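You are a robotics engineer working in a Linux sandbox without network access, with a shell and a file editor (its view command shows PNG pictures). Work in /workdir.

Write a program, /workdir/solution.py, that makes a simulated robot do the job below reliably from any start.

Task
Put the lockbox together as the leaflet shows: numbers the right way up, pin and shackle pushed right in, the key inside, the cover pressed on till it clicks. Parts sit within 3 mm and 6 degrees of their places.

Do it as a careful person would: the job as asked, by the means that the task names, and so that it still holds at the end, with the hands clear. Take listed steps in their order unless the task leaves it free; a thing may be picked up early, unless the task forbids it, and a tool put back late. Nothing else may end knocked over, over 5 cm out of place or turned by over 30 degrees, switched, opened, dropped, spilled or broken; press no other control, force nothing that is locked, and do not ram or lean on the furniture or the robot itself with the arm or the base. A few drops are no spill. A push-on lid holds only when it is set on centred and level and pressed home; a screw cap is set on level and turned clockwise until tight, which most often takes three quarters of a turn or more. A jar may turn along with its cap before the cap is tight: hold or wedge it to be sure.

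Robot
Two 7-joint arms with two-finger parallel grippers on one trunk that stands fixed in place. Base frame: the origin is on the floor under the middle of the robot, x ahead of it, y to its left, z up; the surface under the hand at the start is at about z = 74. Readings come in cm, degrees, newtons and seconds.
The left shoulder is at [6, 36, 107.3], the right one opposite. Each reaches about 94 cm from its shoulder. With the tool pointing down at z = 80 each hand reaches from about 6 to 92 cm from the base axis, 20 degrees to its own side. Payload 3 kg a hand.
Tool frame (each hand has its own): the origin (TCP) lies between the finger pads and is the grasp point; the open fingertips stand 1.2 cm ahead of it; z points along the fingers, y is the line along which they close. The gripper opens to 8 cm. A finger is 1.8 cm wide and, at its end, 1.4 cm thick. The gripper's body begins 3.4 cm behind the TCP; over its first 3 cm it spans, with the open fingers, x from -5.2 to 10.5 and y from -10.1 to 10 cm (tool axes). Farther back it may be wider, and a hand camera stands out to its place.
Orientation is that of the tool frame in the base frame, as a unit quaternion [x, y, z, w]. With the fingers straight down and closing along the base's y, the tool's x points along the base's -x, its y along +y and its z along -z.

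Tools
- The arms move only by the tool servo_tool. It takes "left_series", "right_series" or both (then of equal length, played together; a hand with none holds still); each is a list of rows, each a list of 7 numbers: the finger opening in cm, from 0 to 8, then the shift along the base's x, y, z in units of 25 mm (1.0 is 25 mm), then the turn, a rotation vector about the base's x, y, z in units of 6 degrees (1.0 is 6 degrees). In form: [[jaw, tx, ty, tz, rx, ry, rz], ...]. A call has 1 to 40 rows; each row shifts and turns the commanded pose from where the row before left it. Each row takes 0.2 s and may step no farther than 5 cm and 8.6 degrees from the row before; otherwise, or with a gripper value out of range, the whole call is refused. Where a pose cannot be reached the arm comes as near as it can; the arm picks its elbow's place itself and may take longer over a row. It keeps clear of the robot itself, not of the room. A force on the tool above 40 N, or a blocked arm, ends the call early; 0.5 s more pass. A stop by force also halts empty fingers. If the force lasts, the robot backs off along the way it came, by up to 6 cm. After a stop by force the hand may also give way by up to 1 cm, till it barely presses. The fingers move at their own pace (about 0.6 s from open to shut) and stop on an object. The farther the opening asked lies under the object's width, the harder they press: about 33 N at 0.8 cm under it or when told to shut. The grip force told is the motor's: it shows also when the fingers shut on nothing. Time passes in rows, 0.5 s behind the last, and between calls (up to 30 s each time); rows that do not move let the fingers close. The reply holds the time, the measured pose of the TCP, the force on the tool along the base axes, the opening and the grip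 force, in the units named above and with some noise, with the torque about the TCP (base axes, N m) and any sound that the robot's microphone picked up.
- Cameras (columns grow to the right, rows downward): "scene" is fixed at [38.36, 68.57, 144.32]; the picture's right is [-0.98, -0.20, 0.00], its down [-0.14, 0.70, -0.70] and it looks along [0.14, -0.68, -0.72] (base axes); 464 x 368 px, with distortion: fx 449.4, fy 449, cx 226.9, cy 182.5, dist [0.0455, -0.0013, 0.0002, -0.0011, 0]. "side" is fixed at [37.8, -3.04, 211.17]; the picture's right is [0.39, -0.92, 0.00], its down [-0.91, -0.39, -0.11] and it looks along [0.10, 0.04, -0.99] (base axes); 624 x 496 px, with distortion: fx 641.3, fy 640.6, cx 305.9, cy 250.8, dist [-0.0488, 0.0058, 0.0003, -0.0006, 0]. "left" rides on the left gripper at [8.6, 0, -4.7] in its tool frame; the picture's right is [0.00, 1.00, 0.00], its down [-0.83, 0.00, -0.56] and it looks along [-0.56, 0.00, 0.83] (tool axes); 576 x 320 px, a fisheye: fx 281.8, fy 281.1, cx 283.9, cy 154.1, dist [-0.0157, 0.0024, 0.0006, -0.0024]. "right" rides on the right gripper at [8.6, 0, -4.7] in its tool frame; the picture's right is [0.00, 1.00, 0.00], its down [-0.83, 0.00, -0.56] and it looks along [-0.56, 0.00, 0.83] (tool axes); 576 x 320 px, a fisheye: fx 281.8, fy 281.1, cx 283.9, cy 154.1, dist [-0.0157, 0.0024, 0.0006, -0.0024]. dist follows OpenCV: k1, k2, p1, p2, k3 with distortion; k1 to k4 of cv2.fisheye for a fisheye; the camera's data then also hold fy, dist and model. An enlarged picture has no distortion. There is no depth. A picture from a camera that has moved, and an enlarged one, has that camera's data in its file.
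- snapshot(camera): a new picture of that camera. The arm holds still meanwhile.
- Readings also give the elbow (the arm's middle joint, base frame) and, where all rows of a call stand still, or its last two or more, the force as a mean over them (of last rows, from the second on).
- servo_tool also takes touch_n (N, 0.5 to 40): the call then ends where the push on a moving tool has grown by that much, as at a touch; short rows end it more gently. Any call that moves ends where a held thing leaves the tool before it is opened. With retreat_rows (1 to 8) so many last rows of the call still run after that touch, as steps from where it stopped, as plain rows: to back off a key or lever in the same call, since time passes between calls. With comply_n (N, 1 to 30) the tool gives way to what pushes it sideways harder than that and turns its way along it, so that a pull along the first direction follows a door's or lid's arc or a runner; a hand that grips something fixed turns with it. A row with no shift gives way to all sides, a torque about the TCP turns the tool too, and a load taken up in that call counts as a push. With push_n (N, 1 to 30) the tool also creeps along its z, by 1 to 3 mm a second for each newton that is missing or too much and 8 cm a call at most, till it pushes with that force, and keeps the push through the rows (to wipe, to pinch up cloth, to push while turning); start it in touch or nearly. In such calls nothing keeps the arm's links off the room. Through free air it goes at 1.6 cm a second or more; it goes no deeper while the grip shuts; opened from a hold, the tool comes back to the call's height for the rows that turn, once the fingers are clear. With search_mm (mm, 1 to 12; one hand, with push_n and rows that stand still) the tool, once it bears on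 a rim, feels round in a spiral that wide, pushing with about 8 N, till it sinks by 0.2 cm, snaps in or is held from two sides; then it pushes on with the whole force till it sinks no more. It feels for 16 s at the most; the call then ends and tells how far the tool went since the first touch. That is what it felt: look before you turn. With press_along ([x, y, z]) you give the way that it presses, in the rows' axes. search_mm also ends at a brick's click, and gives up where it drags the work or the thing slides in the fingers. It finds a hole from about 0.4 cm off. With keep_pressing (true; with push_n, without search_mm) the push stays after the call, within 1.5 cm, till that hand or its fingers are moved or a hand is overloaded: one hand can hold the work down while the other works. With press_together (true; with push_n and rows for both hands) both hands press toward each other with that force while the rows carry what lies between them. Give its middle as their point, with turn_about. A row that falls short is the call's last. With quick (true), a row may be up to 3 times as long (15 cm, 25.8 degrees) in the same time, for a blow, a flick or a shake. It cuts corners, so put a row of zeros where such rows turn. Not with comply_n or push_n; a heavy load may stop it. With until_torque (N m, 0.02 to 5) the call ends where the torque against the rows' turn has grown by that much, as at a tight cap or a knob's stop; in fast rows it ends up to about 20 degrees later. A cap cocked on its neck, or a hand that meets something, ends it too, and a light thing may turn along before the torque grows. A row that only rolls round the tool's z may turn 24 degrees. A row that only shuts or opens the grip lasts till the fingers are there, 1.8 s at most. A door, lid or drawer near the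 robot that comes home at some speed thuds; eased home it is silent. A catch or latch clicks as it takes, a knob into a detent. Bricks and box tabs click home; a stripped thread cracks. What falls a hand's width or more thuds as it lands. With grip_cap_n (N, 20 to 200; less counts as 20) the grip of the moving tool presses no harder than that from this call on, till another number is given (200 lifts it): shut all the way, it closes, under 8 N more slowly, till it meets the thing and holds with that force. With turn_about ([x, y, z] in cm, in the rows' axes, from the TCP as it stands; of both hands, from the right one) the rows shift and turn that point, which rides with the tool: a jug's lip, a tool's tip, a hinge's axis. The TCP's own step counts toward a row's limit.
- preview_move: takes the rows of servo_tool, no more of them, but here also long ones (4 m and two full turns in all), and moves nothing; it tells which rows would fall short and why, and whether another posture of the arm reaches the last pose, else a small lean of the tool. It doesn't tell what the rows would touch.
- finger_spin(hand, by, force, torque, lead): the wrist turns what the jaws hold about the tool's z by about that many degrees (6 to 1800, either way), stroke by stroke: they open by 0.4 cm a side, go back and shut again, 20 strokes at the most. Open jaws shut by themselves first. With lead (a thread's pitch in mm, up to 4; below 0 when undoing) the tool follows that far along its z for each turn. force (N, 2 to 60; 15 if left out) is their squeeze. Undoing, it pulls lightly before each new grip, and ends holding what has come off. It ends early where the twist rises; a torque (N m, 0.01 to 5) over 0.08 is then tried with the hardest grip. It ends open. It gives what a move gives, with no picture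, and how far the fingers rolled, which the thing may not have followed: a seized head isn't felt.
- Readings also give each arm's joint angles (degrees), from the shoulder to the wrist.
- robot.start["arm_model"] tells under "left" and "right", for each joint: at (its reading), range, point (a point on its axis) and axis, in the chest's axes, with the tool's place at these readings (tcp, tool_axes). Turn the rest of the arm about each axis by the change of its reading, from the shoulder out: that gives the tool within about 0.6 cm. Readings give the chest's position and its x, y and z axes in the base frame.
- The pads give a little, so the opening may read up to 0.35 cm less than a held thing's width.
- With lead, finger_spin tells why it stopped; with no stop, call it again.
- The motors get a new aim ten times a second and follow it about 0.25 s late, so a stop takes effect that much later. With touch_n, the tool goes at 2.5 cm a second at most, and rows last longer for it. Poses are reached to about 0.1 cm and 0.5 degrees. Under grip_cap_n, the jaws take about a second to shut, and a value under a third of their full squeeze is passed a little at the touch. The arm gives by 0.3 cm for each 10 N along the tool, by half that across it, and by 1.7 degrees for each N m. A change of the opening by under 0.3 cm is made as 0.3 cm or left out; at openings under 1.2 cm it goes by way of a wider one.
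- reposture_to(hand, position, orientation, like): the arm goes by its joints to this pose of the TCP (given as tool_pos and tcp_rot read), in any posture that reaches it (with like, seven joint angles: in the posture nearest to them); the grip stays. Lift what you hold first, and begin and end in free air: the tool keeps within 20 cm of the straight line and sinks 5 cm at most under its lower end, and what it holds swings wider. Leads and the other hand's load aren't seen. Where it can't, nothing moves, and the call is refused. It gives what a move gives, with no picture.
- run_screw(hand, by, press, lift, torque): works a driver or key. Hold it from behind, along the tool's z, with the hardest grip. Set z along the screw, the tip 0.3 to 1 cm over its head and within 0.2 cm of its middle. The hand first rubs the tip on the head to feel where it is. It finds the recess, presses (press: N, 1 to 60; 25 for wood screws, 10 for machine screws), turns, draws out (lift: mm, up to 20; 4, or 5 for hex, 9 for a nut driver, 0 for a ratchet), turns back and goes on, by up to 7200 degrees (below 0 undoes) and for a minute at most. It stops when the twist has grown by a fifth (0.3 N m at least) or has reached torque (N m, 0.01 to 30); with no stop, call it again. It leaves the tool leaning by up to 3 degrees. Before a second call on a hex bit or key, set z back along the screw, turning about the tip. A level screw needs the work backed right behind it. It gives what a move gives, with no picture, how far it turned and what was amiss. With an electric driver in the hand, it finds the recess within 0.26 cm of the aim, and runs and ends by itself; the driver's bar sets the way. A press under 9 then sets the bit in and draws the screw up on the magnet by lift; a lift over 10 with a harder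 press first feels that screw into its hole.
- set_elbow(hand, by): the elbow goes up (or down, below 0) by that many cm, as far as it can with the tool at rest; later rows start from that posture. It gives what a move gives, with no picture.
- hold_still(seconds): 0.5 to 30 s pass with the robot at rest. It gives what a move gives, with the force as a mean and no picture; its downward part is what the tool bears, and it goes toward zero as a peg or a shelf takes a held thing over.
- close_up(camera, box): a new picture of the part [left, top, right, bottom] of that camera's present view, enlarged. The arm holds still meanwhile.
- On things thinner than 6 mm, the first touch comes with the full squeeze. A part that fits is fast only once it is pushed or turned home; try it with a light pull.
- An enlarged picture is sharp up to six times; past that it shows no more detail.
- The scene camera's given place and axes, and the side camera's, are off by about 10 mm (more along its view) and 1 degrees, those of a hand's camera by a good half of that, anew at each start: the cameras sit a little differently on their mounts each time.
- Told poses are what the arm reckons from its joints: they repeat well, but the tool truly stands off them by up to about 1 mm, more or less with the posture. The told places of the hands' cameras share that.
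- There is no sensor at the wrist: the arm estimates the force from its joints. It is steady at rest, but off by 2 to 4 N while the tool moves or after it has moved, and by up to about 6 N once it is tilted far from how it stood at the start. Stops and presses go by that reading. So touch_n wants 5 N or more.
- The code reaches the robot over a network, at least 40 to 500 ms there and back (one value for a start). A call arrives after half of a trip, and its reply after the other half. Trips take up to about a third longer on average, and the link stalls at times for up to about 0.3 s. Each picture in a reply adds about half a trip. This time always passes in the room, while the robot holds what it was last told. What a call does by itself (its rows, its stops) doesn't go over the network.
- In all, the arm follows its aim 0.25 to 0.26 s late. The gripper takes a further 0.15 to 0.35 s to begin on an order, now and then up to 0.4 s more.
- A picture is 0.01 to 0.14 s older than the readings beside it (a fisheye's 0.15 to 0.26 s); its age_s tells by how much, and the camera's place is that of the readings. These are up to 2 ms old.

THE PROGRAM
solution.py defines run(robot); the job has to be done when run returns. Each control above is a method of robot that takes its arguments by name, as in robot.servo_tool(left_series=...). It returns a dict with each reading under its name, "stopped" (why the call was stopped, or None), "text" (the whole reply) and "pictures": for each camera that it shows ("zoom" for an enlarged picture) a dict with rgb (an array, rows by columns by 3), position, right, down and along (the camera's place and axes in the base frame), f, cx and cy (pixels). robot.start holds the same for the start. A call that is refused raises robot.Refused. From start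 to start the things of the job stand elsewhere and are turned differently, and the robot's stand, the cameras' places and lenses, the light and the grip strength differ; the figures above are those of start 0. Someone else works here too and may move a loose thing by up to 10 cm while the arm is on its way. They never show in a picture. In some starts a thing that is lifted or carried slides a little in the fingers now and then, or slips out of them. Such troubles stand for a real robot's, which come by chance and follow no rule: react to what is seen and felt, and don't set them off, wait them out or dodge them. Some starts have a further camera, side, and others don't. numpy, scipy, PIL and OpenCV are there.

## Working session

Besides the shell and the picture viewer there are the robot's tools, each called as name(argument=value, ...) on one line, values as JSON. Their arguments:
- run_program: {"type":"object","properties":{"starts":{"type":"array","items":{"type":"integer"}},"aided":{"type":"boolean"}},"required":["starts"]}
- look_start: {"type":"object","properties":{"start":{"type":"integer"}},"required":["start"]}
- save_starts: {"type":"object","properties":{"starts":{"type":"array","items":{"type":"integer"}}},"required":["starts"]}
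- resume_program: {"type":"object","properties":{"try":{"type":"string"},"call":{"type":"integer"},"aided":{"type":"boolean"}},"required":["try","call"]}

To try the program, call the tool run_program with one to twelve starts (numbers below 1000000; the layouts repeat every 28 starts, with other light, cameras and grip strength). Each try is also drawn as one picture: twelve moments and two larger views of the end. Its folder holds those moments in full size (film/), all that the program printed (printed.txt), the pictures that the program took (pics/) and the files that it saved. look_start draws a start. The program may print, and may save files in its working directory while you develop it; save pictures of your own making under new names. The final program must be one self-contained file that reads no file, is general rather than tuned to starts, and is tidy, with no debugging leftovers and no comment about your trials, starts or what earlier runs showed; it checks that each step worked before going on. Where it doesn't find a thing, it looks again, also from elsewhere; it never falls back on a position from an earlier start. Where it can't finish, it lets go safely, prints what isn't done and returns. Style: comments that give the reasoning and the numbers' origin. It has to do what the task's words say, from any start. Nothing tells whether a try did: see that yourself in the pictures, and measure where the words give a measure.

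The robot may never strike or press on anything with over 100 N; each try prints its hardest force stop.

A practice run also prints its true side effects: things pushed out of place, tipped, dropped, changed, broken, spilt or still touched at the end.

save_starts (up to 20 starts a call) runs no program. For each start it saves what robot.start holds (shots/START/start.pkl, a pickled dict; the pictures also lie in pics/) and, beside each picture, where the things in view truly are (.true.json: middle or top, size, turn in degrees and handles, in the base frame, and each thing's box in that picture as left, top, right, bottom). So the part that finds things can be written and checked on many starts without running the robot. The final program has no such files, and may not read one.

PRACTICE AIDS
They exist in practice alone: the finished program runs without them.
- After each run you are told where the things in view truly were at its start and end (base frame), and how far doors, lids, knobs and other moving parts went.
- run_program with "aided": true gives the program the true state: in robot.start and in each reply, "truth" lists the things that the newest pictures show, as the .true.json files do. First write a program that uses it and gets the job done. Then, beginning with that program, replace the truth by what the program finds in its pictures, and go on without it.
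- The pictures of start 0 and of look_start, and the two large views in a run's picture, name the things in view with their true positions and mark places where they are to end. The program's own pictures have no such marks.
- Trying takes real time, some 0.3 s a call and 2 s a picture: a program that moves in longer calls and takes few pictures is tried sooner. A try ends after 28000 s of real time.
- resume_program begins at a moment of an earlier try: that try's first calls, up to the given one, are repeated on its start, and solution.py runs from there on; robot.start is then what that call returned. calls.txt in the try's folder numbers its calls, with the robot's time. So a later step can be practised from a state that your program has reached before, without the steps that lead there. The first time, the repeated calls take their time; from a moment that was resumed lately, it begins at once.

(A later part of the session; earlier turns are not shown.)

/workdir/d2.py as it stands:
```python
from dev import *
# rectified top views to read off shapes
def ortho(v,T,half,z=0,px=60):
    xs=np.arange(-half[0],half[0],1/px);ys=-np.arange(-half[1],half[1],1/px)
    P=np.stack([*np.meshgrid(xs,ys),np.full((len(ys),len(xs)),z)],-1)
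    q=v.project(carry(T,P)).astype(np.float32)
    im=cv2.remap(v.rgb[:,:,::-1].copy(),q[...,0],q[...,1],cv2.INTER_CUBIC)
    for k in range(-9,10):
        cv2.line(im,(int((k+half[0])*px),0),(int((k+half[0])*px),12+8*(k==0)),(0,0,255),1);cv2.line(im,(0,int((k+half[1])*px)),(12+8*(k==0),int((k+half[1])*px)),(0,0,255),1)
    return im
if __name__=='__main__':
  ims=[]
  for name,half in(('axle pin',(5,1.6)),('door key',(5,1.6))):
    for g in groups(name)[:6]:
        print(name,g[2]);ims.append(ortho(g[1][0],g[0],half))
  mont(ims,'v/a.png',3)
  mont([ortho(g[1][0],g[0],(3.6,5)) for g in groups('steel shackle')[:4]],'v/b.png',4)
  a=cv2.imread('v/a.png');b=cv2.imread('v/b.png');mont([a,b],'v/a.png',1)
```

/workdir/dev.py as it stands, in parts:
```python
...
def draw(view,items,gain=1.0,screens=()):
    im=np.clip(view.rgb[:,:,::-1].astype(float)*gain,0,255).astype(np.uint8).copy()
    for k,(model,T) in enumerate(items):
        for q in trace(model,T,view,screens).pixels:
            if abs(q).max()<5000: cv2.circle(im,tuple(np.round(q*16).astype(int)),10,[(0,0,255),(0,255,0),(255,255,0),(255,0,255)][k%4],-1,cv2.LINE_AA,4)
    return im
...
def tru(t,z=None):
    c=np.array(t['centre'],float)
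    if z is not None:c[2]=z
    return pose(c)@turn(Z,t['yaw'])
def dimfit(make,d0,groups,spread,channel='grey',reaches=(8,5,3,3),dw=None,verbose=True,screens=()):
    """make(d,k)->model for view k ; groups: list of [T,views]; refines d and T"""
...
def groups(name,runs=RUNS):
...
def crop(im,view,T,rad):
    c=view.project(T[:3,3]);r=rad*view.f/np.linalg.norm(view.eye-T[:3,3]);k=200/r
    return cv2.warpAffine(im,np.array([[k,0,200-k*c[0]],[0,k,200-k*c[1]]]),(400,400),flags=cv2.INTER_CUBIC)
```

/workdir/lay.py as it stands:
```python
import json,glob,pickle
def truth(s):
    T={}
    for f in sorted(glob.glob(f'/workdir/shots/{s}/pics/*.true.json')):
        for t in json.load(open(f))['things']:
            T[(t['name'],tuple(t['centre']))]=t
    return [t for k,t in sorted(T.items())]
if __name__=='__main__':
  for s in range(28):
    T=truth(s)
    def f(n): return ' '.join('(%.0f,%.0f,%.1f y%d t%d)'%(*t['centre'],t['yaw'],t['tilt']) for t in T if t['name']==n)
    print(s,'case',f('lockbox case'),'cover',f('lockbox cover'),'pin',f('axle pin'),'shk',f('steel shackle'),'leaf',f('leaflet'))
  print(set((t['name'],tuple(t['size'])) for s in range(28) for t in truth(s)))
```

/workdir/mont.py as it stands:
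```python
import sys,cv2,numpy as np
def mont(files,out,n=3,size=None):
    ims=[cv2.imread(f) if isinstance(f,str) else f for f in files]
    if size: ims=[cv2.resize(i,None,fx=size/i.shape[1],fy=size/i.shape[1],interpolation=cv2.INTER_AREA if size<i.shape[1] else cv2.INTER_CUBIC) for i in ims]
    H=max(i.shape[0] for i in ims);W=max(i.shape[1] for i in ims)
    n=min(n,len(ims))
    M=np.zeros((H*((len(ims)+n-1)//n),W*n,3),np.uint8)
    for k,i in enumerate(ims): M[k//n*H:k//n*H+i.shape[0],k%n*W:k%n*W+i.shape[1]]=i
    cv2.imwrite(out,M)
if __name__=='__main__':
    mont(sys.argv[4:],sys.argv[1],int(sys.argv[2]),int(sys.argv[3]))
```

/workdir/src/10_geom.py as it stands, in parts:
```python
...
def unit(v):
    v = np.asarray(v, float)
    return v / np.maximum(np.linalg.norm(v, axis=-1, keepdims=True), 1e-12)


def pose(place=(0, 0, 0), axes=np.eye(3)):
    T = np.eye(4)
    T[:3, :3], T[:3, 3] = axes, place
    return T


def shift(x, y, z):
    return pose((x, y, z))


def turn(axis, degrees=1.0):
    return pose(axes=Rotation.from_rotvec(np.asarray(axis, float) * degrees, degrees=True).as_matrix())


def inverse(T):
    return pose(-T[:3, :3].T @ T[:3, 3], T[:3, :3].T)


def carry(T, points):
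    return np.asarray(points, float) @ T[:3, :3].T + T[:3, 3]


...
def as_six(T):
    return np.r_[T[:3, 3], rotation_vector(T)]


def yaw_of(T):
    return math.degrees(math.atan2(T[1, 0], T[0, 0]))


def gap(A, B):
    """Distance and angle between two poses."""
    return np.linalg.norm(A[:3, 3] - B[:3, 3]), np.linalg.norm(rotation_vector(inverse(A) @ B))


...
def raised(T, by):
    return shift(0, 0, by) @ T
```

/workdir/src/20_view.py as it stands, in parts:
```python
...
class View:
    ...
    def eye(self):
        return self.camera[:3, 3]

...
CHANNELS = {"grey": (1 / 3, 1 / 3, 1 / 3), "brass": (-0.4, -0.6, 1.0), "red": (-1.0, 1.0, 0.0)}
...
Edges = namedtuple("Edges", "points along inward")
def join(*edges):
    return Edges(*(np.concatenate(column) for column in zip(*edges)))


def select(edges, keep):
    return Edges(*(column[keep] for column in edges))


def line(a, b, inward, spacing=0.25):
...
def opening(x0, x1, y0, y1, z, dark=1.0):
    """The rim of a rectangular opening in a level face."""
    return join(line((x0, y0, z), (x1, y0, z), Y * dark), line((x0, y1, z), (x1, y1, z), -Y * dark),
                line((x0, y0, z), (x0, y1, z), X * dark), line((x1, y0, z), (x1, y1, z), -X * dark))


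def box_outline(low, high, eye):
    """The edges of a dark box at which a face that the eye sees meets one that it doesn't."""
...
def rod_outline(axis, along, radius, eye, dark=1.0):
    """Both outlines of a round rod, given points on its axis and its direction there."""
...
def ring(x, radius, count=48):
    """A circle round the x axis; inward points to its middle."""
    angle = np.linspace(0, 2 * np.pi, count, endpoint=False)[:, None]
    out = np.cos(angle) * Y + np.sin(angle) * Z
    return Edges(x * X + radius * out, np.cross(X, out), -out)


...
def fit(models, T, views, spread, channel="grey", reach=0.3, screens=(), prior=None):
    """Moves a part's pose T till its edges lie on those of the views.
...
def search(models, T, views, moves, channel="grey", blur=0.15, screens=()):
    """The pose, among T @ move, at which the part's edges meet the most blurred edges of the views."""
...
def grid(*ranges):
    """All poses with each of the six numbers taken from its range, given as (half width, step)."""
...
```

View /workdir/v/a.png

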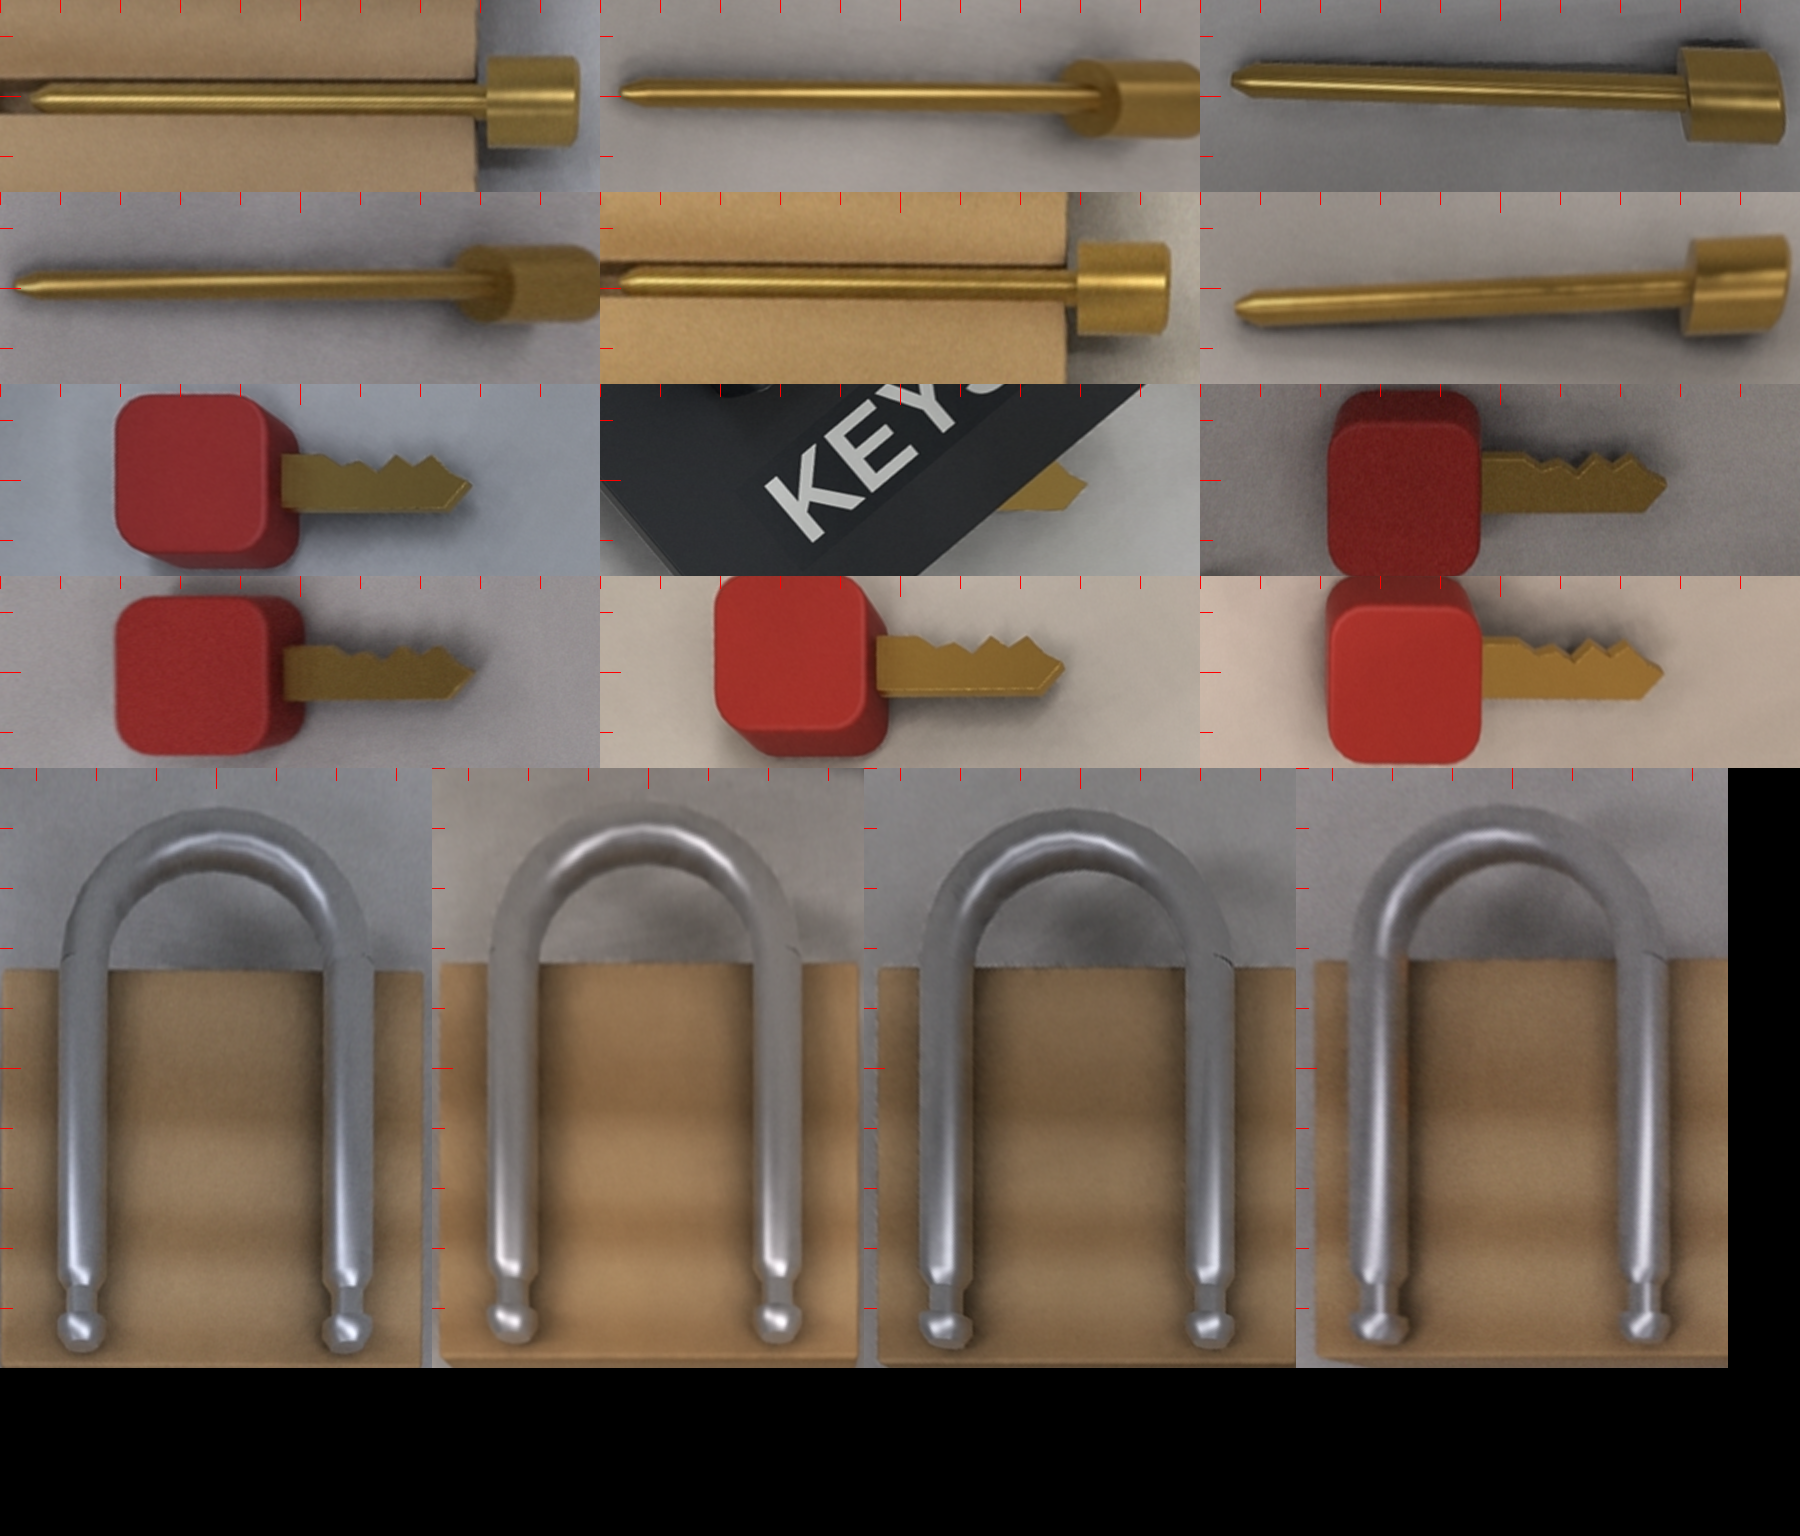

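```bash
cd /workdir && cat > d3.py <<'EOF'
from dev import *
def seg(a,b,n): return np.array(a,float)+np.linspace(0,1,n)[:,None]*(np.array(b,float)-a)
def pin(d):
    r,R,x0,x1,tip=d
    def m(eye):
        E=[rod_outline(seg((-4,0,0),(2.3,0,0),25),X,r,eye),rod_outline(seg((x0+.15,0,0),(x1-.2,0,0),8),X,R,eye)]
        for x,s in((x0,-1),(x1,1)):
            e=ring(x,R,32);f=(unit(eye-e.points)*-e.inward).sum(1);seen=s*(eye[0]-x)>0
            keep=(f<-.2) if seen else (f>.2)
            keep&=abs(e.points[:,1])>.35*(s<0)
            E.append(select(Edges(e.points,e.along,e.points*0-X*s),keep))
        a=unit(np.cross(X,eye))
        E.append(Edges(np.array([[tip,0,0]]*3),np.array([a]*3),np.array([X]*3)))
        return join(*E)
    return m
def singles(G,model,spread,ch,moves):
    out=[]
    for g in G:
        for v in g[1]:
            s=search(model,g[0],[v],moves,ch,blur=.08);f=fit(model,s.T,[v],spread,ch,reach=.15);out.append([f.T,[v],f.score,g[2]])
    print(np.round([o[2] for o in out],2));return out
G=groups('axle pin')
for g in G:
    if g[0][2,3]<75: g[0]=g[0]@turn(Y,-3.2)
d=[.24,.65,3.05,4.55,-4.5];sp=(1,1,.02,.001,.1,3)
S=singles(G,pin(d),sp,'brass',grid((.4,.05),(.4,.05),0,0,0,(6,1)))
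d=dimfit(lambda d,v:pin(d),d,S,sp,'brass',reaches=(5,3,3))
G2=[[fit(pin(d),S[[o[3] for o in S].index(g[2])][0],g[1],(1,1,1,.001,3,3),'brass',reach=.2),g] for g in G]
for f,g in G2: print(round(f.score,2),f.T[2,3].round(2),np.degrees(np.arcsin(f.T[2,0])).round(1),as_six(inverse(tru(g[2]))@f.T)[:2])
ims=[crop(draw(o[1][0],[(pin(d),o[0])]),o[1][0],o[0],5.2) for o in S[:12:3]]
def shackle(d):
    a,r,yk,rk,yb=d
    def m(eye):
        E=[]
        for s in(1,-1):
            E.append(rod_outline(seg((s*a,-3.2,0),(s*a,yb-.5,0),20),Y,r,eye))
            c=np.array([s*a,yk,0]);w=unit(eye-c);u=unit(np.cross(w,X));u*=np.sign(-u[1]);t=np.cross(u,w)
            an=np.radians(np.linspace(-80,80,9))[:,None];o=np.cos(an)*u+np.sin(an)*t
            E.append(Edges(c+rk*o,np.cross(w,o),-o))
        return join(*E)
    return m
CHANNELS['steel']=(1,0,-1)
G=groups('steel shackle');d=[2.2,.4,-4.25,.4,1.85];sp=(1,1,.02,.1,.1,3)
S=singles(G,shackle(d),sp,'steel',grid((.4,.05),(.4,.05),0,0,0,(2,1)))
d=dimfit(lambda d,v:shackle(d),d,S,sp,'steel',reaches=(5,3,3),dw=[2,2,200,2,200])
for g in G:
    f=fit(shackle(d),S[[o[3] for o in S].index(g[2])][0],g[1],(1,1,1,3,3,3),'steel',reach=.2);print(round(f.score,2),as_six(inverse(tru(g[2]))@f.T))
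ims+=[crop(draw(o[1][0],[(shackle(d),o[0])]),o[1][0],o[0],5.5) for o in S[:12:3]]
def key(d):
    x0,x1,hy,r,hz=d
    def m(eye):
        P=[];N=[]
        for k in range(4):
            a=np.radians(90*k+np.array([0,20,45,70,90]));c=np.array([x1-r if k in(0,3) else x0+r,hy-r if k<2 else r-hy])
            n=np.c_[np.cos(a),np.sin(a)];P+=list(c+r*n);N+=list(n)
            k2=(k+1)%4;c2=np.array([x1-r if k2 in(0,3) else x0+r,hy-r if k2<2 else r-hy])
            for s in np.linspace(0,1,8)[1:-1]: P.append(c+(c2-c)*s+r*n[-1]);N.append(n[-1])
        P=np.c_[P,np.zeros(len(P))];N=np.c_[N,np.zeros(len(P))]
        f=(unit(eye-P)*N).sum(1);P[:,2]=np.where(f>0,-hz,hz)
        return Edges(P,np.cross(Z,N),-N)
    return m
G=groups('door key');del G[1];d=[-2.8,-.3,1.3,.6,.45];sp=(1,1,.02,.1,.1,3)
S=singles(G,key(d),sp,'red',grid((.4,.05),(.4,.05),0,0,0,(2,1)))
d=dimfit(lambda d,v:key(d),d,S,sp,'red',reaches=(5,3,3))
A=np.array([as_six(inverse(tru(o[3]))@o[0]) for o in S]);print(A.mean(0),A.std(0))
ims+=[crop(draw(o[1][0],[(key(d),o[0])]),o[1][0],o[0],3.5) for o in S[:12:3]]
mont(ims,'v/a.png',4,400)
EOF
python3 d3.py
```

```text
[0.87 0.6  0.77 0.75 0.77 0.76 0.75 0.76 0.78 0.76 0.75 0.69 0.84 0.71 0.78 0.74 0.53 0.65 0.79 0.78 0.71 0.77 0.7  0.8  0.71 0.88 0.7  0.77 0.75 0.78 0.88 0.71 0.76 0.7  0.69 0.68 0.77 0.76 0.76]
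5 d [ 0.227  0.612  3.067  4.545 -4.487] med 0.55
3 d [ 0.223  0.607  3.072  4.542 -4.482] med 0.26
3 d [ 0.222  0.605  3.074  4.539 -4.477] med 0.22
0.82 75.58 -1.3 [ 0.044 -0.075]
1.0 74.43 3.0 [-0.077  0.02 ]
0.94 74.34 4.2 [-0.052  0.042]
0.97 74.4 2.8 [-0.157  0.051]
0.8 75.54 -1.0 [-0.113  0.086]
0.9 74.4 3.0 [ 0.008 -0.069]
0.76 74.49 3.8 [-0.174  0.071]
0.97 74.45 3.3 [-0.085  0.006]
0.72 74.44 3.5 [0.097 0.097]
1.0 74.48 2.7 [ 0.024 -0.049]
1.0 74.47 3.0 [-0.195 -0.072]
0.87 74.38 4.0 [-0.048 -0.006]
0.98 74.22 2.9 [-0.098 -0.124]
[0.76 0.78 0.73 0.84 0.77 0.76 0.78 0.62 0.8  0.7  0.59 0.78 0.81 0.78 0.86 0.53 0.46 0.69 0.71 0.62 0.79 0.78 0.78 0.76 0.79 0.82 0.91 0.89 0.84 0.84 0.43 0.79 0.76 0.73 0.82 0.79]
5 d [ 2.217  0.39  -4.25   0.388  1.85 ] med 0.48
3 d [ 2.22   0.39  -4.25   0.387  1.85 ] med 0.3
3 d [ 2.22   0.389 -4.25   0.386  1.85 ] med 0.3
0.74 [-0.005 -0.022  0.024 -0.088  0.17  -0.25 ]
0.77 [-0.073  0.117  0.008 -0.036 -0.401 -0.113]
0.73 [-0.029 -0.014  0.043  0.302 -0.474 -0.166]
0.58 [ 0.029  0.057  0.174 -0.072 -1.157  0.255]
0.81 [-0.031  0.033  0.076  0.091 -0.513  0.022]
0.61 [-0.022 -0.026  0.331  0.23   0.611 -0.837]
0.73 [-0.038  0.148  0.036 -0.04   0.001 -0.425]
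0.79 [ 0.041  0.068  0.033  0.233 -0.31   0.266]
0.68 [-0.037  0.002  0.101  0.257  0.824  0.328]
0.82 [-0.057 -0.078  0.067  0.007 -0.407 -0.345]
0.76 [ 0.119  0.054  0.114  0.095 -1.105  0.044]
0.75 [ 0.043 -0.037 -0.168  0.2   -0.018 -0.366]
[0.52 0.7  0.64 0.68 0.52 0.52 0.57 0.48 0.41 0.5  0.64 0.59 0.48 0.5  0.5  0.48 0.64 0.55 0.59 0.5  0.64 0.7  0.59 0.57 0.05 0.05 0.   0.91 0.89 0.7  0.66 0.52 0.68 0.75 0.84 0.68 0.48 0.48 0.5 ]
5 d [-2.799 -0.327  1.286  0.612  0.427] med 0.84
3 d [-2.798 -0.329  1.284  0.612  0.429] med 0.14
3 d [-2.798 -0.33   1.283  0.612  0.429] med 0.16
[-0.002  0.005 -0.001 -0.    -0.001  0.109] [0.111 0.086 0.001 0.002 0.002 0.663]
```

View /workdir/v/a.png

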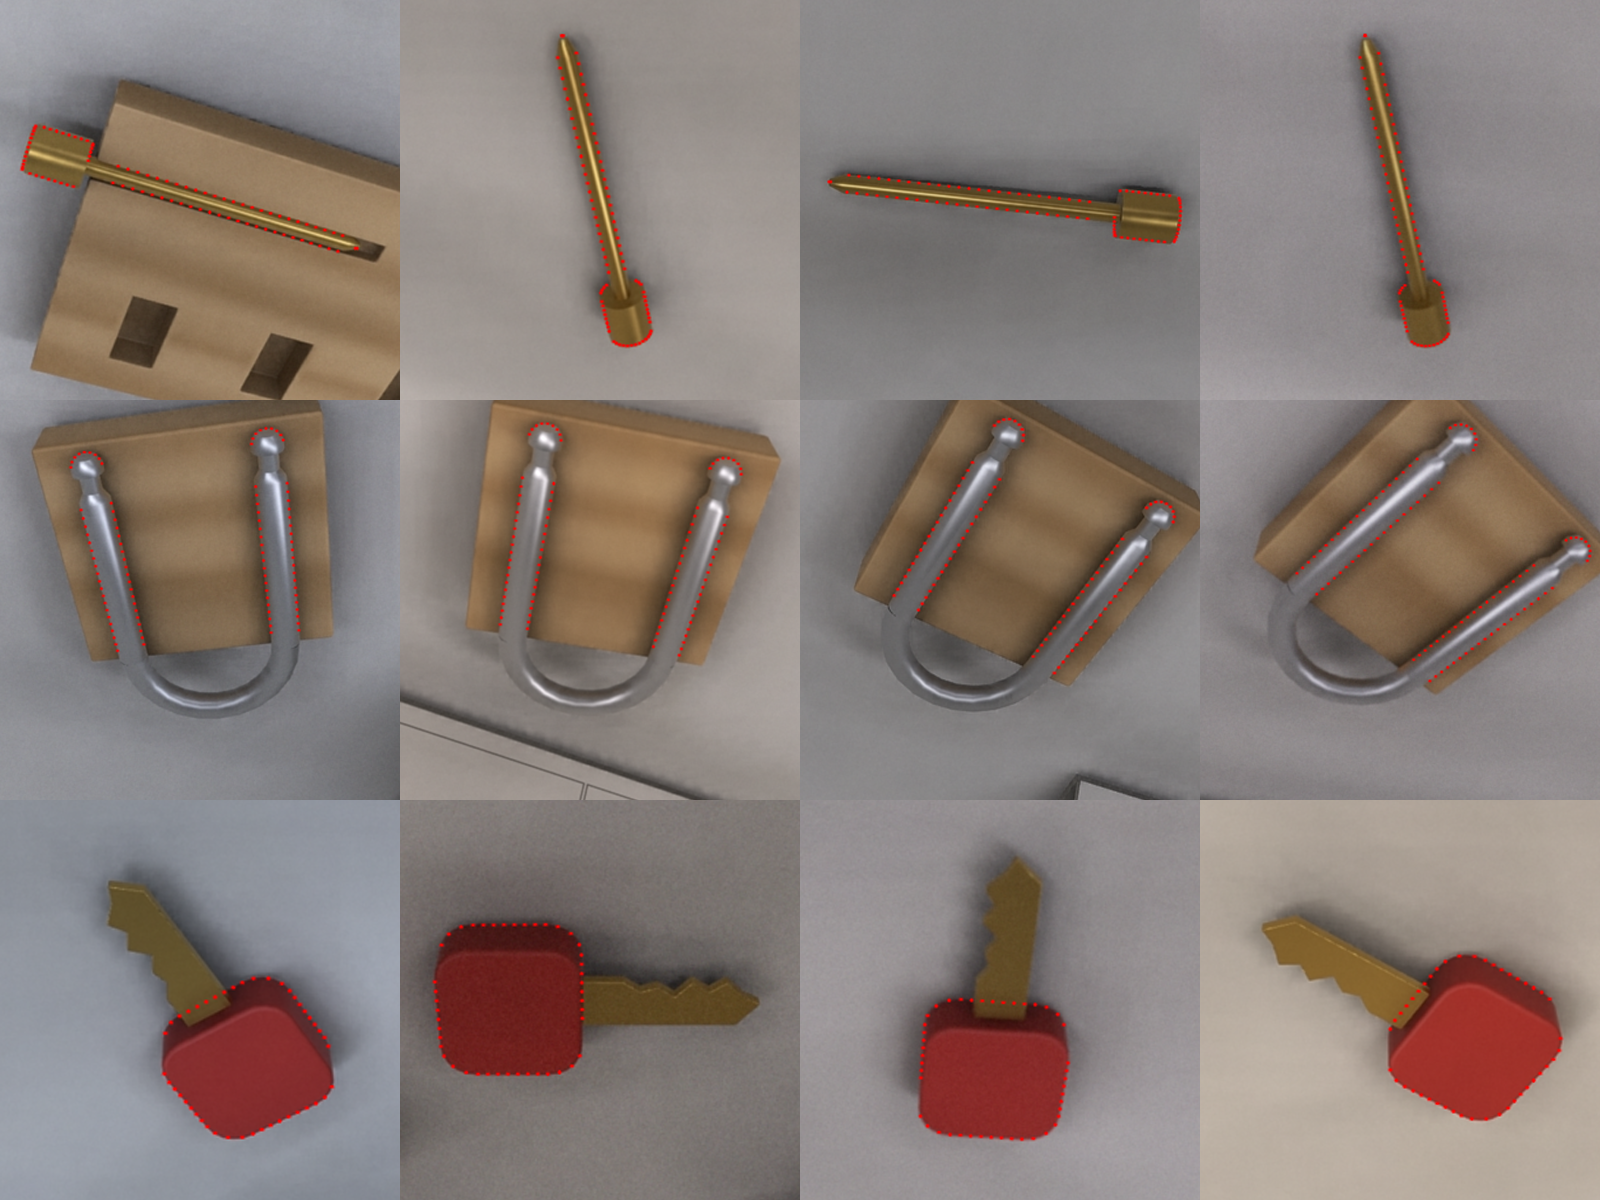

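```bash
cd /workdir && cat > d4.py <<'EOF'
from dev import *
from d2 import ortho
G=groups('lockbox cover')
for g in G: print(g[3],g[2],len(g[1]))
ims=[]
for g in G:
    if g[2]['tilt']==0 and len(ims)<3: ims.append(ortho(g[1][0],g[0],(4.6,7.8),z=.35,px=50))
C=groups('lockbox case');k=[]
for g in C:
    for v in g[1]:
        T=pose(g[0][:3,3]+[0,0,1.9])@pose(axes=g[0][:3,:3]);e=carry(inverse(T),v.eye)
        if e[1]>15 and len(k)<4:
            T=fit(case_edges,T,[v],(1,1,1,1,1,1),reach=.3).T
            k.append(ortho(v,T@shift(0,7.2,-2)@turn(Z,180)@turn(X,90),(4.5,2.2),px=80))
mont(ims,'v/b.png',3);mont([np.clip(i*2.,0,255).astype(np.uint8) for i in k],'v/c.png',2)
a=np.clip(cv2.imread('v/b.png')*1.8,0,255).astype(np.uint8);mont([a,'v/c.png'],'v/a.png',1)
EOF
python3 d4.py
```

```text
009_start0 {'name': 'lockbox cover', 'centre': [53.1, 33.0, 76.2], 'size': [7.8, 14.4, 3.1], 'yaw': -178.0, 'tilt': 14, 'foot_top_z': [72.9, 79.5]} 3
009_start1 {'name': 'lockbox cover', 'centre': [52.2, 30.1, 75.6], 'size': [7.8, 14.4, 3.1], 'yaw': 22.0, 'tilt': 1, 'foot_top_z': [74.0, 77.2]} 3
010_start2 {'name': 'lockbox cover', 'centre': [63.4, 20.9, 75.2], 'size': [7.8, 14.4, 3.1], 'yaw': 79.0, 'tilt': 5, 'foot_top_z': [73.0, 77.3]} 3
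010_start3 {'name': 'lockbox cover', 'centre': [69.7, 28.2, 76.4], 'size': [7.8, 14.4, 3.1], 'yaw': -1.0, 'tilt': 20, 'foot_top_z': [72.8, 80.0]} 3
010_start4 {'name': 'lockbox cover', 'centre': [63.2, 24.6, 76.5], 'size': [7.8, 14.4, 3.1], 'yaw': 8.0, 'tilt': 0, 'foot_top_z': [74.9, 78.0]} 3
010_start5 {'name': 'lockbox cover', 'centre': [76.6, 26.3, 76.5], 'size': [7.8, 14.4, 3.1], 'yaw': -86.0, 'tilt': 0, 'foot_top_z': [74.9, 78.0]} 3
010_start6 {'name': 'lockbox cover', 'centre': [66.8, 37.2, 76.3], 'size': [7.8, 14.4, 3.1], 'yaw': 157.0, 'tilt': 8, 'foot_top_z': [73.6, 79.0]} 3
010_start7 {'name': 'lockbox cover', 'centre': [71.0, 29.1, 76.5], 'size': [7.8, 14.4, 3.1], 'yaw': 78.0, 'tilt': 18, 'foot_top_z': [72.8, 80.3]} 3
010_start8 {'name': 'lockbox cover', 'centre': [69.4, 26.1, 76.5], 'size': [7.8, 14.4, 3.1], 'yaw': 123.0, 'tilt': 1, 'foot_top_z': [74.8, 78.3]} 3
010_start9 {'name': 'lockbox cover', 'centre': [54.6, 23.6, 76.3], 'size': [7.8, 14.4, 3.1], 'yaw': -34.0, 'tilt': 6, 'foot_top_z': [73.9, 78.7]} 3
010_start10 {'name': 'lockbox cover', 'centre': [52.1, 20.9, 76.5], 'size': [7.8, 14.4, 3.1], 'yaw': -100.0, 'tilt': 0, 'foot_top_z': [74.9, 78.0]} 3
010_start11 {'name': 'lockbox cover', 'centre': [78.3, 31.1, 76.2], 'size': [7.8, 14.4, 3.1], 'yaw': -45.0, 'tilt': 16, 'foot_top_z': [72.8, 79.6]} 3
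010_start12 {'name': 'lockbox cover', 'centre': [64.1, 33.3, 75.9], 'size': [7.8, 14.4, 3.1], 'yaw': 50.0, 'tilt': 16, 'foot_top_z': [72.8, 78.9]} 3
010_start13 {'name': 'lockbox cover', 'centre': [53.0, 20.0, 76.5], 'size': [7.8, 14.4, 3.1], 'yaw': -108.0, 'tilt': 0, 'foot_top_z': [74.9, 78.0]} 3Traceback (most recent call last):
  File "/workdir/d4.py", line 15, in <module>
    mont(ims,'v/b.png',3);mont([np.clip(i*2.,0,255).astype(np.uint8) for i in k],'v/c.png',2)
                          ~~~~^^^^^^^^^^^^^^^^^^^^^^^^^^^^^^^^^^^^^^^^^^^^^^^^^^^^^^^^^^^^^^^
  File "/workdir/mont.py", line 5, in mont
    H=max(i.shape[0] for i in ims);W=max(i.shape[1] for i in ims)
ValueError: max() iterable argument is empty
```

View /workdir/v/a.png

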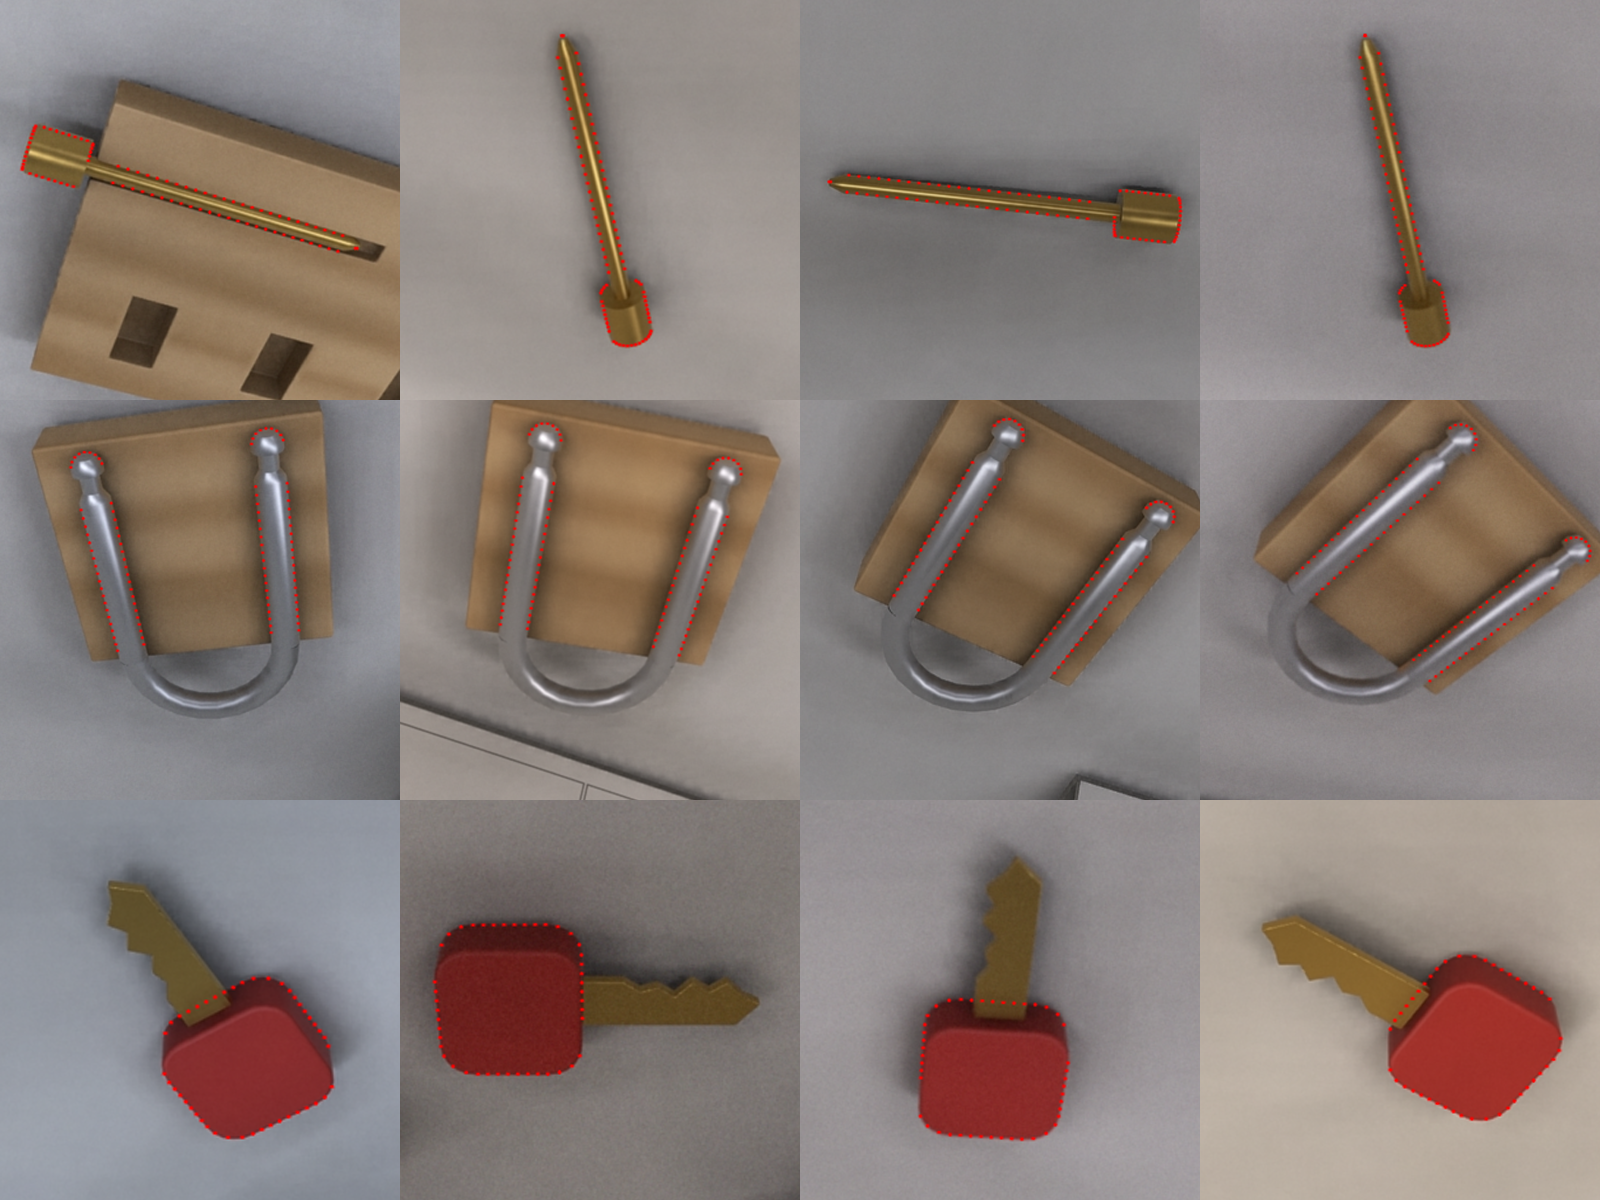

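```bash
cd /workdir && sed -i 's/e\[1\]>15/e[1]>12.3/; s/^for g in G: print.*$//' d4.py && python3 d4.py && python3 -c "
import cv2;a=cv2.imread('/workdir/v/a.png');print(a.shape)"
```

```text
(1560, 1440, 3)
```

View /workdir/v/a.png

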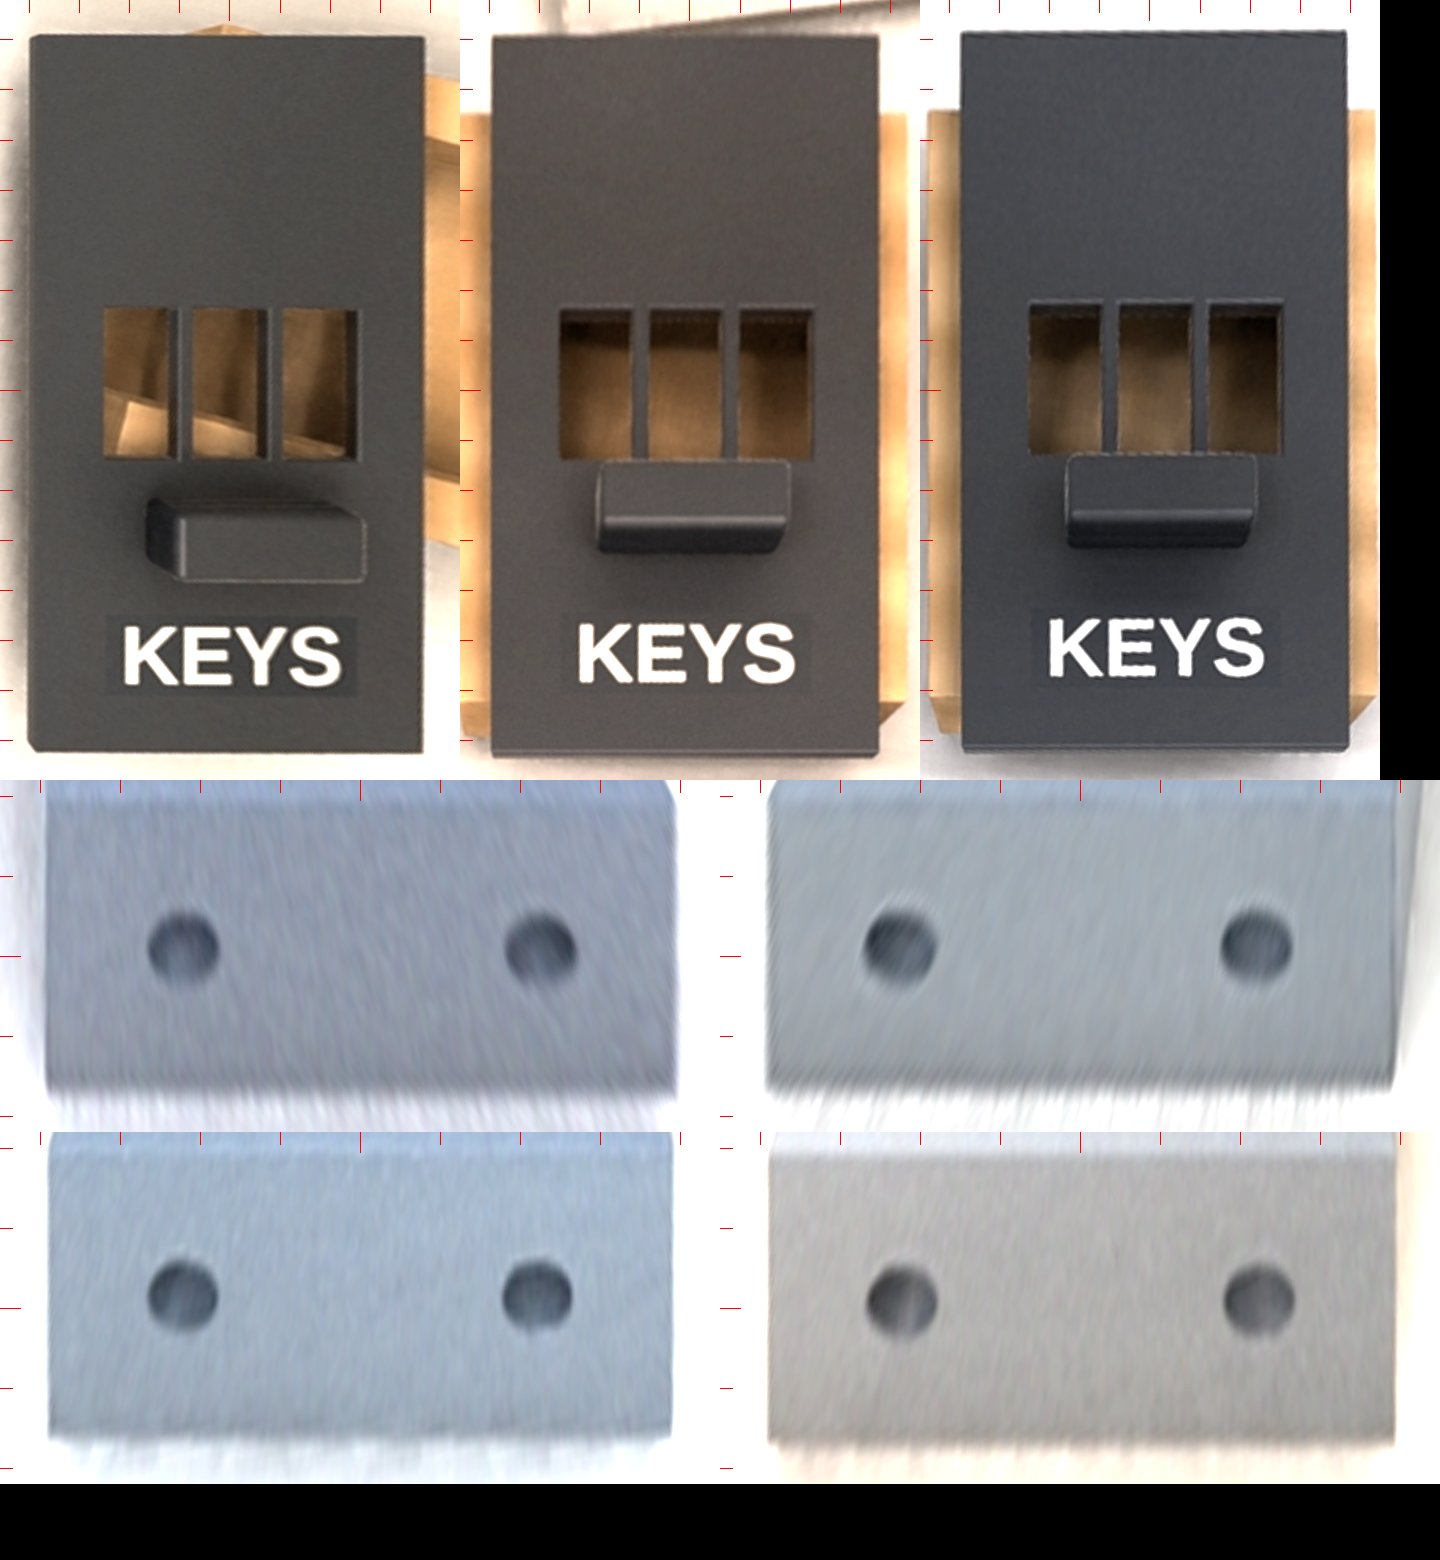

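```bash
cd /workdir && cat > d5.py <<'EOF'
from dev import *
def ln(a,b,i,n=14):
    a,b=np.array(a,float),np.array(b,float);sh=np.linspace(.08,.92,n)[:,None];return Edges(a+sh*(b-a),unit(b-a)+0*sh,np.array(i,float)+0*sh)
import dev
_line=line
def case(d):
    hx,hy,zb,k0,k1,kx,w0,w1,wx,s0,s1,sx,hz,hr,hxx,py,pz,pr=d
    def m(eye):
        E=[box_outline((-hx,-hy,zb),(hx,hy,0),eye),opening(-kx,kx,k0,k1,0),opening(-wx,wx,w0,w1,0),opening(-sx,sx,s0,s1,0)]
        if eye[1]>11.5:
            for s in(1,-1):
                e=ring(0,hr,24);R=turn(Z,90)[:3,:3];E.append(Edges(e.points@R.T+[s*hxx,hy,hz],e.along@R.T,e.inward@R.T))
        if eye[0]>8.5:
            e=ring(hx,pr,24);E.append(Edges(e.points+[0,py,pz],e.along,e.inward))
        return join(*E)
    return m
dev.line=lambda a,b,i,spacing=0:ln(a,b,i,20)
S=[]
for g in groups('lockbox case'):
    for v in g[1]:
        f=fit(case_edges,raised(g[0],1.9),[v],(1,1,1,1,1,1),reach=.3);S.append([pose(f.T[:3,3])@turn(Z,yaw_of(f.T)),[v]])
d=[3.9,7.2,-3.75,-6.7,-3.5,3.2,-3,3.4,3.3,3.92,5.2,3.3,-1.88,.44,2.22,.2,-.88,.29]
dw=np.ones(18)*2;dw[1]=1000
d=dimfit(lambda d,v:case(d),d,S,(1,1,1,.15,.15,1),reaches=(4,3,3,3),dw=dw)
print(np.mean([s[0][2,3] for s in S]),np.std([s[0][2,3] for s in S]))
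def cover(d):
    hx,hy,th,wx,w0,w1,p=d
    def m(eye):
        E=[box_outline((-hx,-hy,0),(hx,hy,th),eye)]
        for c in(-p,0,p):
            x0,x1=c-wx,c+wx
            E+=[dev.line((x0,w0,th*(eye[0]<x0)),(x0,w1,th*(eye[0]<x0)),-X),dev.line((x1,w0,th*(eye[0]>x1)),(x1,w1,th*(eye[0]>x1)),X),dev.line((x0,w1,th*(eye[1]>w1)),(x1,w1,th*(eye[1]>w1)),Y)]
            if eye[1]>-6: E.append(dev.line((x0,w0,th*(eye[1]<w0)),(x1,w0,th*(eye[1]<w0)),-Y))
        return join(*E)
    return m
d=[3.9,7.2,.35,.75,-1.35,1.75,1.8];S=[]
for g in groups('lockbox cover'):
    s=search(cover(d),g[0],g[1],grid((.6,.3),(.6,.3),(.6,.3),(24,3),(24,3),(6,3)),blur=.3)
    f=fit(cover(d),s.T,g[1],(1,1,1,9,9,9),reach=.5);f=fit(cover(d),f.T,g[1],(1,1,1,9,9,9),reach=.15)
    fs=[fit(cover(d),f.T,[v],(1,1,1,9,9,9),reach=.15) for v in g[1]]
    print(g[3],round(f.score,2),as_six(inverse(g[0])@f.T),g[2]['tilt'],np.round([k.score for k in fs],2),np.round([gap(k.T,f.T) for k in fs],2).ravel())
    S+=[[k.T,[v]] for k,v in zip(fs,g[1])]
d=dimfit(lambda d,v:cover(d),d,S,(1,1,1,1,1,1),reaches=(4,3,3,3),dw=[2,1000,2,2,2,2,2])
EOF
python3 d5.py
```

```text
4 d [ 3.898  7.2   -3.644 -6.7   -3.512  3.194 -2.991  3.396  3.291  3.929  5.195  3.287 -1.826  0.414  2.208  0.2   -0.892  0.263] med 0.15
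3 d [ 3.897  7.2   -3.631 -6.7   -3.514  3.194 -2.99   3.395  3.29   3.931  5.193  3.285 -1.818  0.41   2.207  0.2   -0.89   0.26 ] med 0.1
3 d [ 3.897  7.2   -3.629 -6.7   -3.514  3.193 -2.99   3.395  3.29   3.931  5.193  3.284 -1.816  0.408  2.207  0.2   -0.89   0.259] med 0.1
3 d [ 3.897  7.2   -3.628 -6.7   -3.514  3.193 -2.99   3.395  3.29   3.931  5.193  3.284 -1.816  0.407  2.207  0.2   -0.889  0.259] med 0.1
77.81994621043134 0.05475370052118851
009_start0 0.8 [-0.016 -0.095 -0.068 13.858 -0.637  0.147] 14 [0.84 0.91 0.76] [0.09 0.35 0.12 0.41 0.16 0.23]
009_start1 0.91 [ 0.07  -0.092 -0.042 -0.427  0.213  0.19 ] 1 [0.96 0.99 0.85] [0.02 0.53 0.05 0.37 0.13 0.32]
010_start2 0.94 [-0.031 -0.08  -0.144  4.831  0.165 -0.206] 5 [0.89 0.97 0.96] [0.02 0.39 0.09 0.25 0.04 0.16]
010_start3 0.48 [ -0.226   0.053  -0.251   7.888 -17.883   1.306] 20 [0.42 0.67 0.5 ] [0.13 1.67 0.17 1.47 0.05 0.24]
010_start4 0.74 [ 0.036 -0.127 -0.1    0.165  0.792 -0.487] 0 [0.83 0.81 0.71] [0.06 0.84 0.14 0.46 0.06 0.84]
010_start5 0.47 [-0.065 -0.338 -0.027 -0.58  -0.02   0.144] 0 [0.45 0.67 0.62] [0.19 1.62 0.47 2.51 0.16 2.62]
010_start6 0.92 [ 0.036 -0.046 -0.195 -7.976 -1.721  0.317] 8 [0.92 0.89 0.96] [0.12 0.68 0.06 0.22 0.03 0.26]
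010_start7 0.77 [ 0.022 -0.143 -0.086 10.705 14.745 -1.255] 18 [0.71 0.77 0.87] [0.15 0.53 0.12 0.53 0.11 0.56]
010_start8 0.76 [ 0.068 -0.054 -0.191  0.97   0.989  0.18 ] 1 [0.72 0.79 0.82] [0.07 0.24 0.1  0.28 0.05 0.56]
010_start9 0.91 [ 0.072 -0.042 -0.056  5.35   2.328  0.093] 6 [0.99 0.81 0.91] [0.02 0.52 0.12 0.32 0.04 0.37]
010_start10 0.53 [ 0.112 -0.29  -0.082  3.829 -0.443 -0.945] 0 [0.5  0.62 0.68] [0.06 1.48 0.08 0.55 0.54 3.26]
010_start11 0.82 [ 0.04   0.008 -0.022  8.056 13.534 -1.602] 16 [0.94 0.82 0.77] [0.07 0.46 0.15 0.27 0.03 0.34]
010_start12 0.9 [ -0.031  -0.016  -0.056   4.389 -15.604   0.197] 16 [0.95 0.89 0.89] [0.03 0.23 0.08 0.35 0.06 0.36]
010_start13 0.49 [ 0.015 -0.614 -0.141 -0.339 -0.071  0.042] 0 [0.41 0.61 0.59] [0.14 0.44 0.19 0.95 0.19 1.14]
4 d [ 3.887  7.2    0.341  0.757 -1.347  1.737  1.803] med 0.2
3 d [ 3.884  7.2    0.339  0.758 -1.345  1.733  1.804] med 0.16
3 d [ 3.883  7.2    0.338  0.759 -1.344  1.731  1.804] med 0.15
3 d [ 3.883  7.2    0.338  0.759 -1.343  1.731  1.804] med 0.15
```

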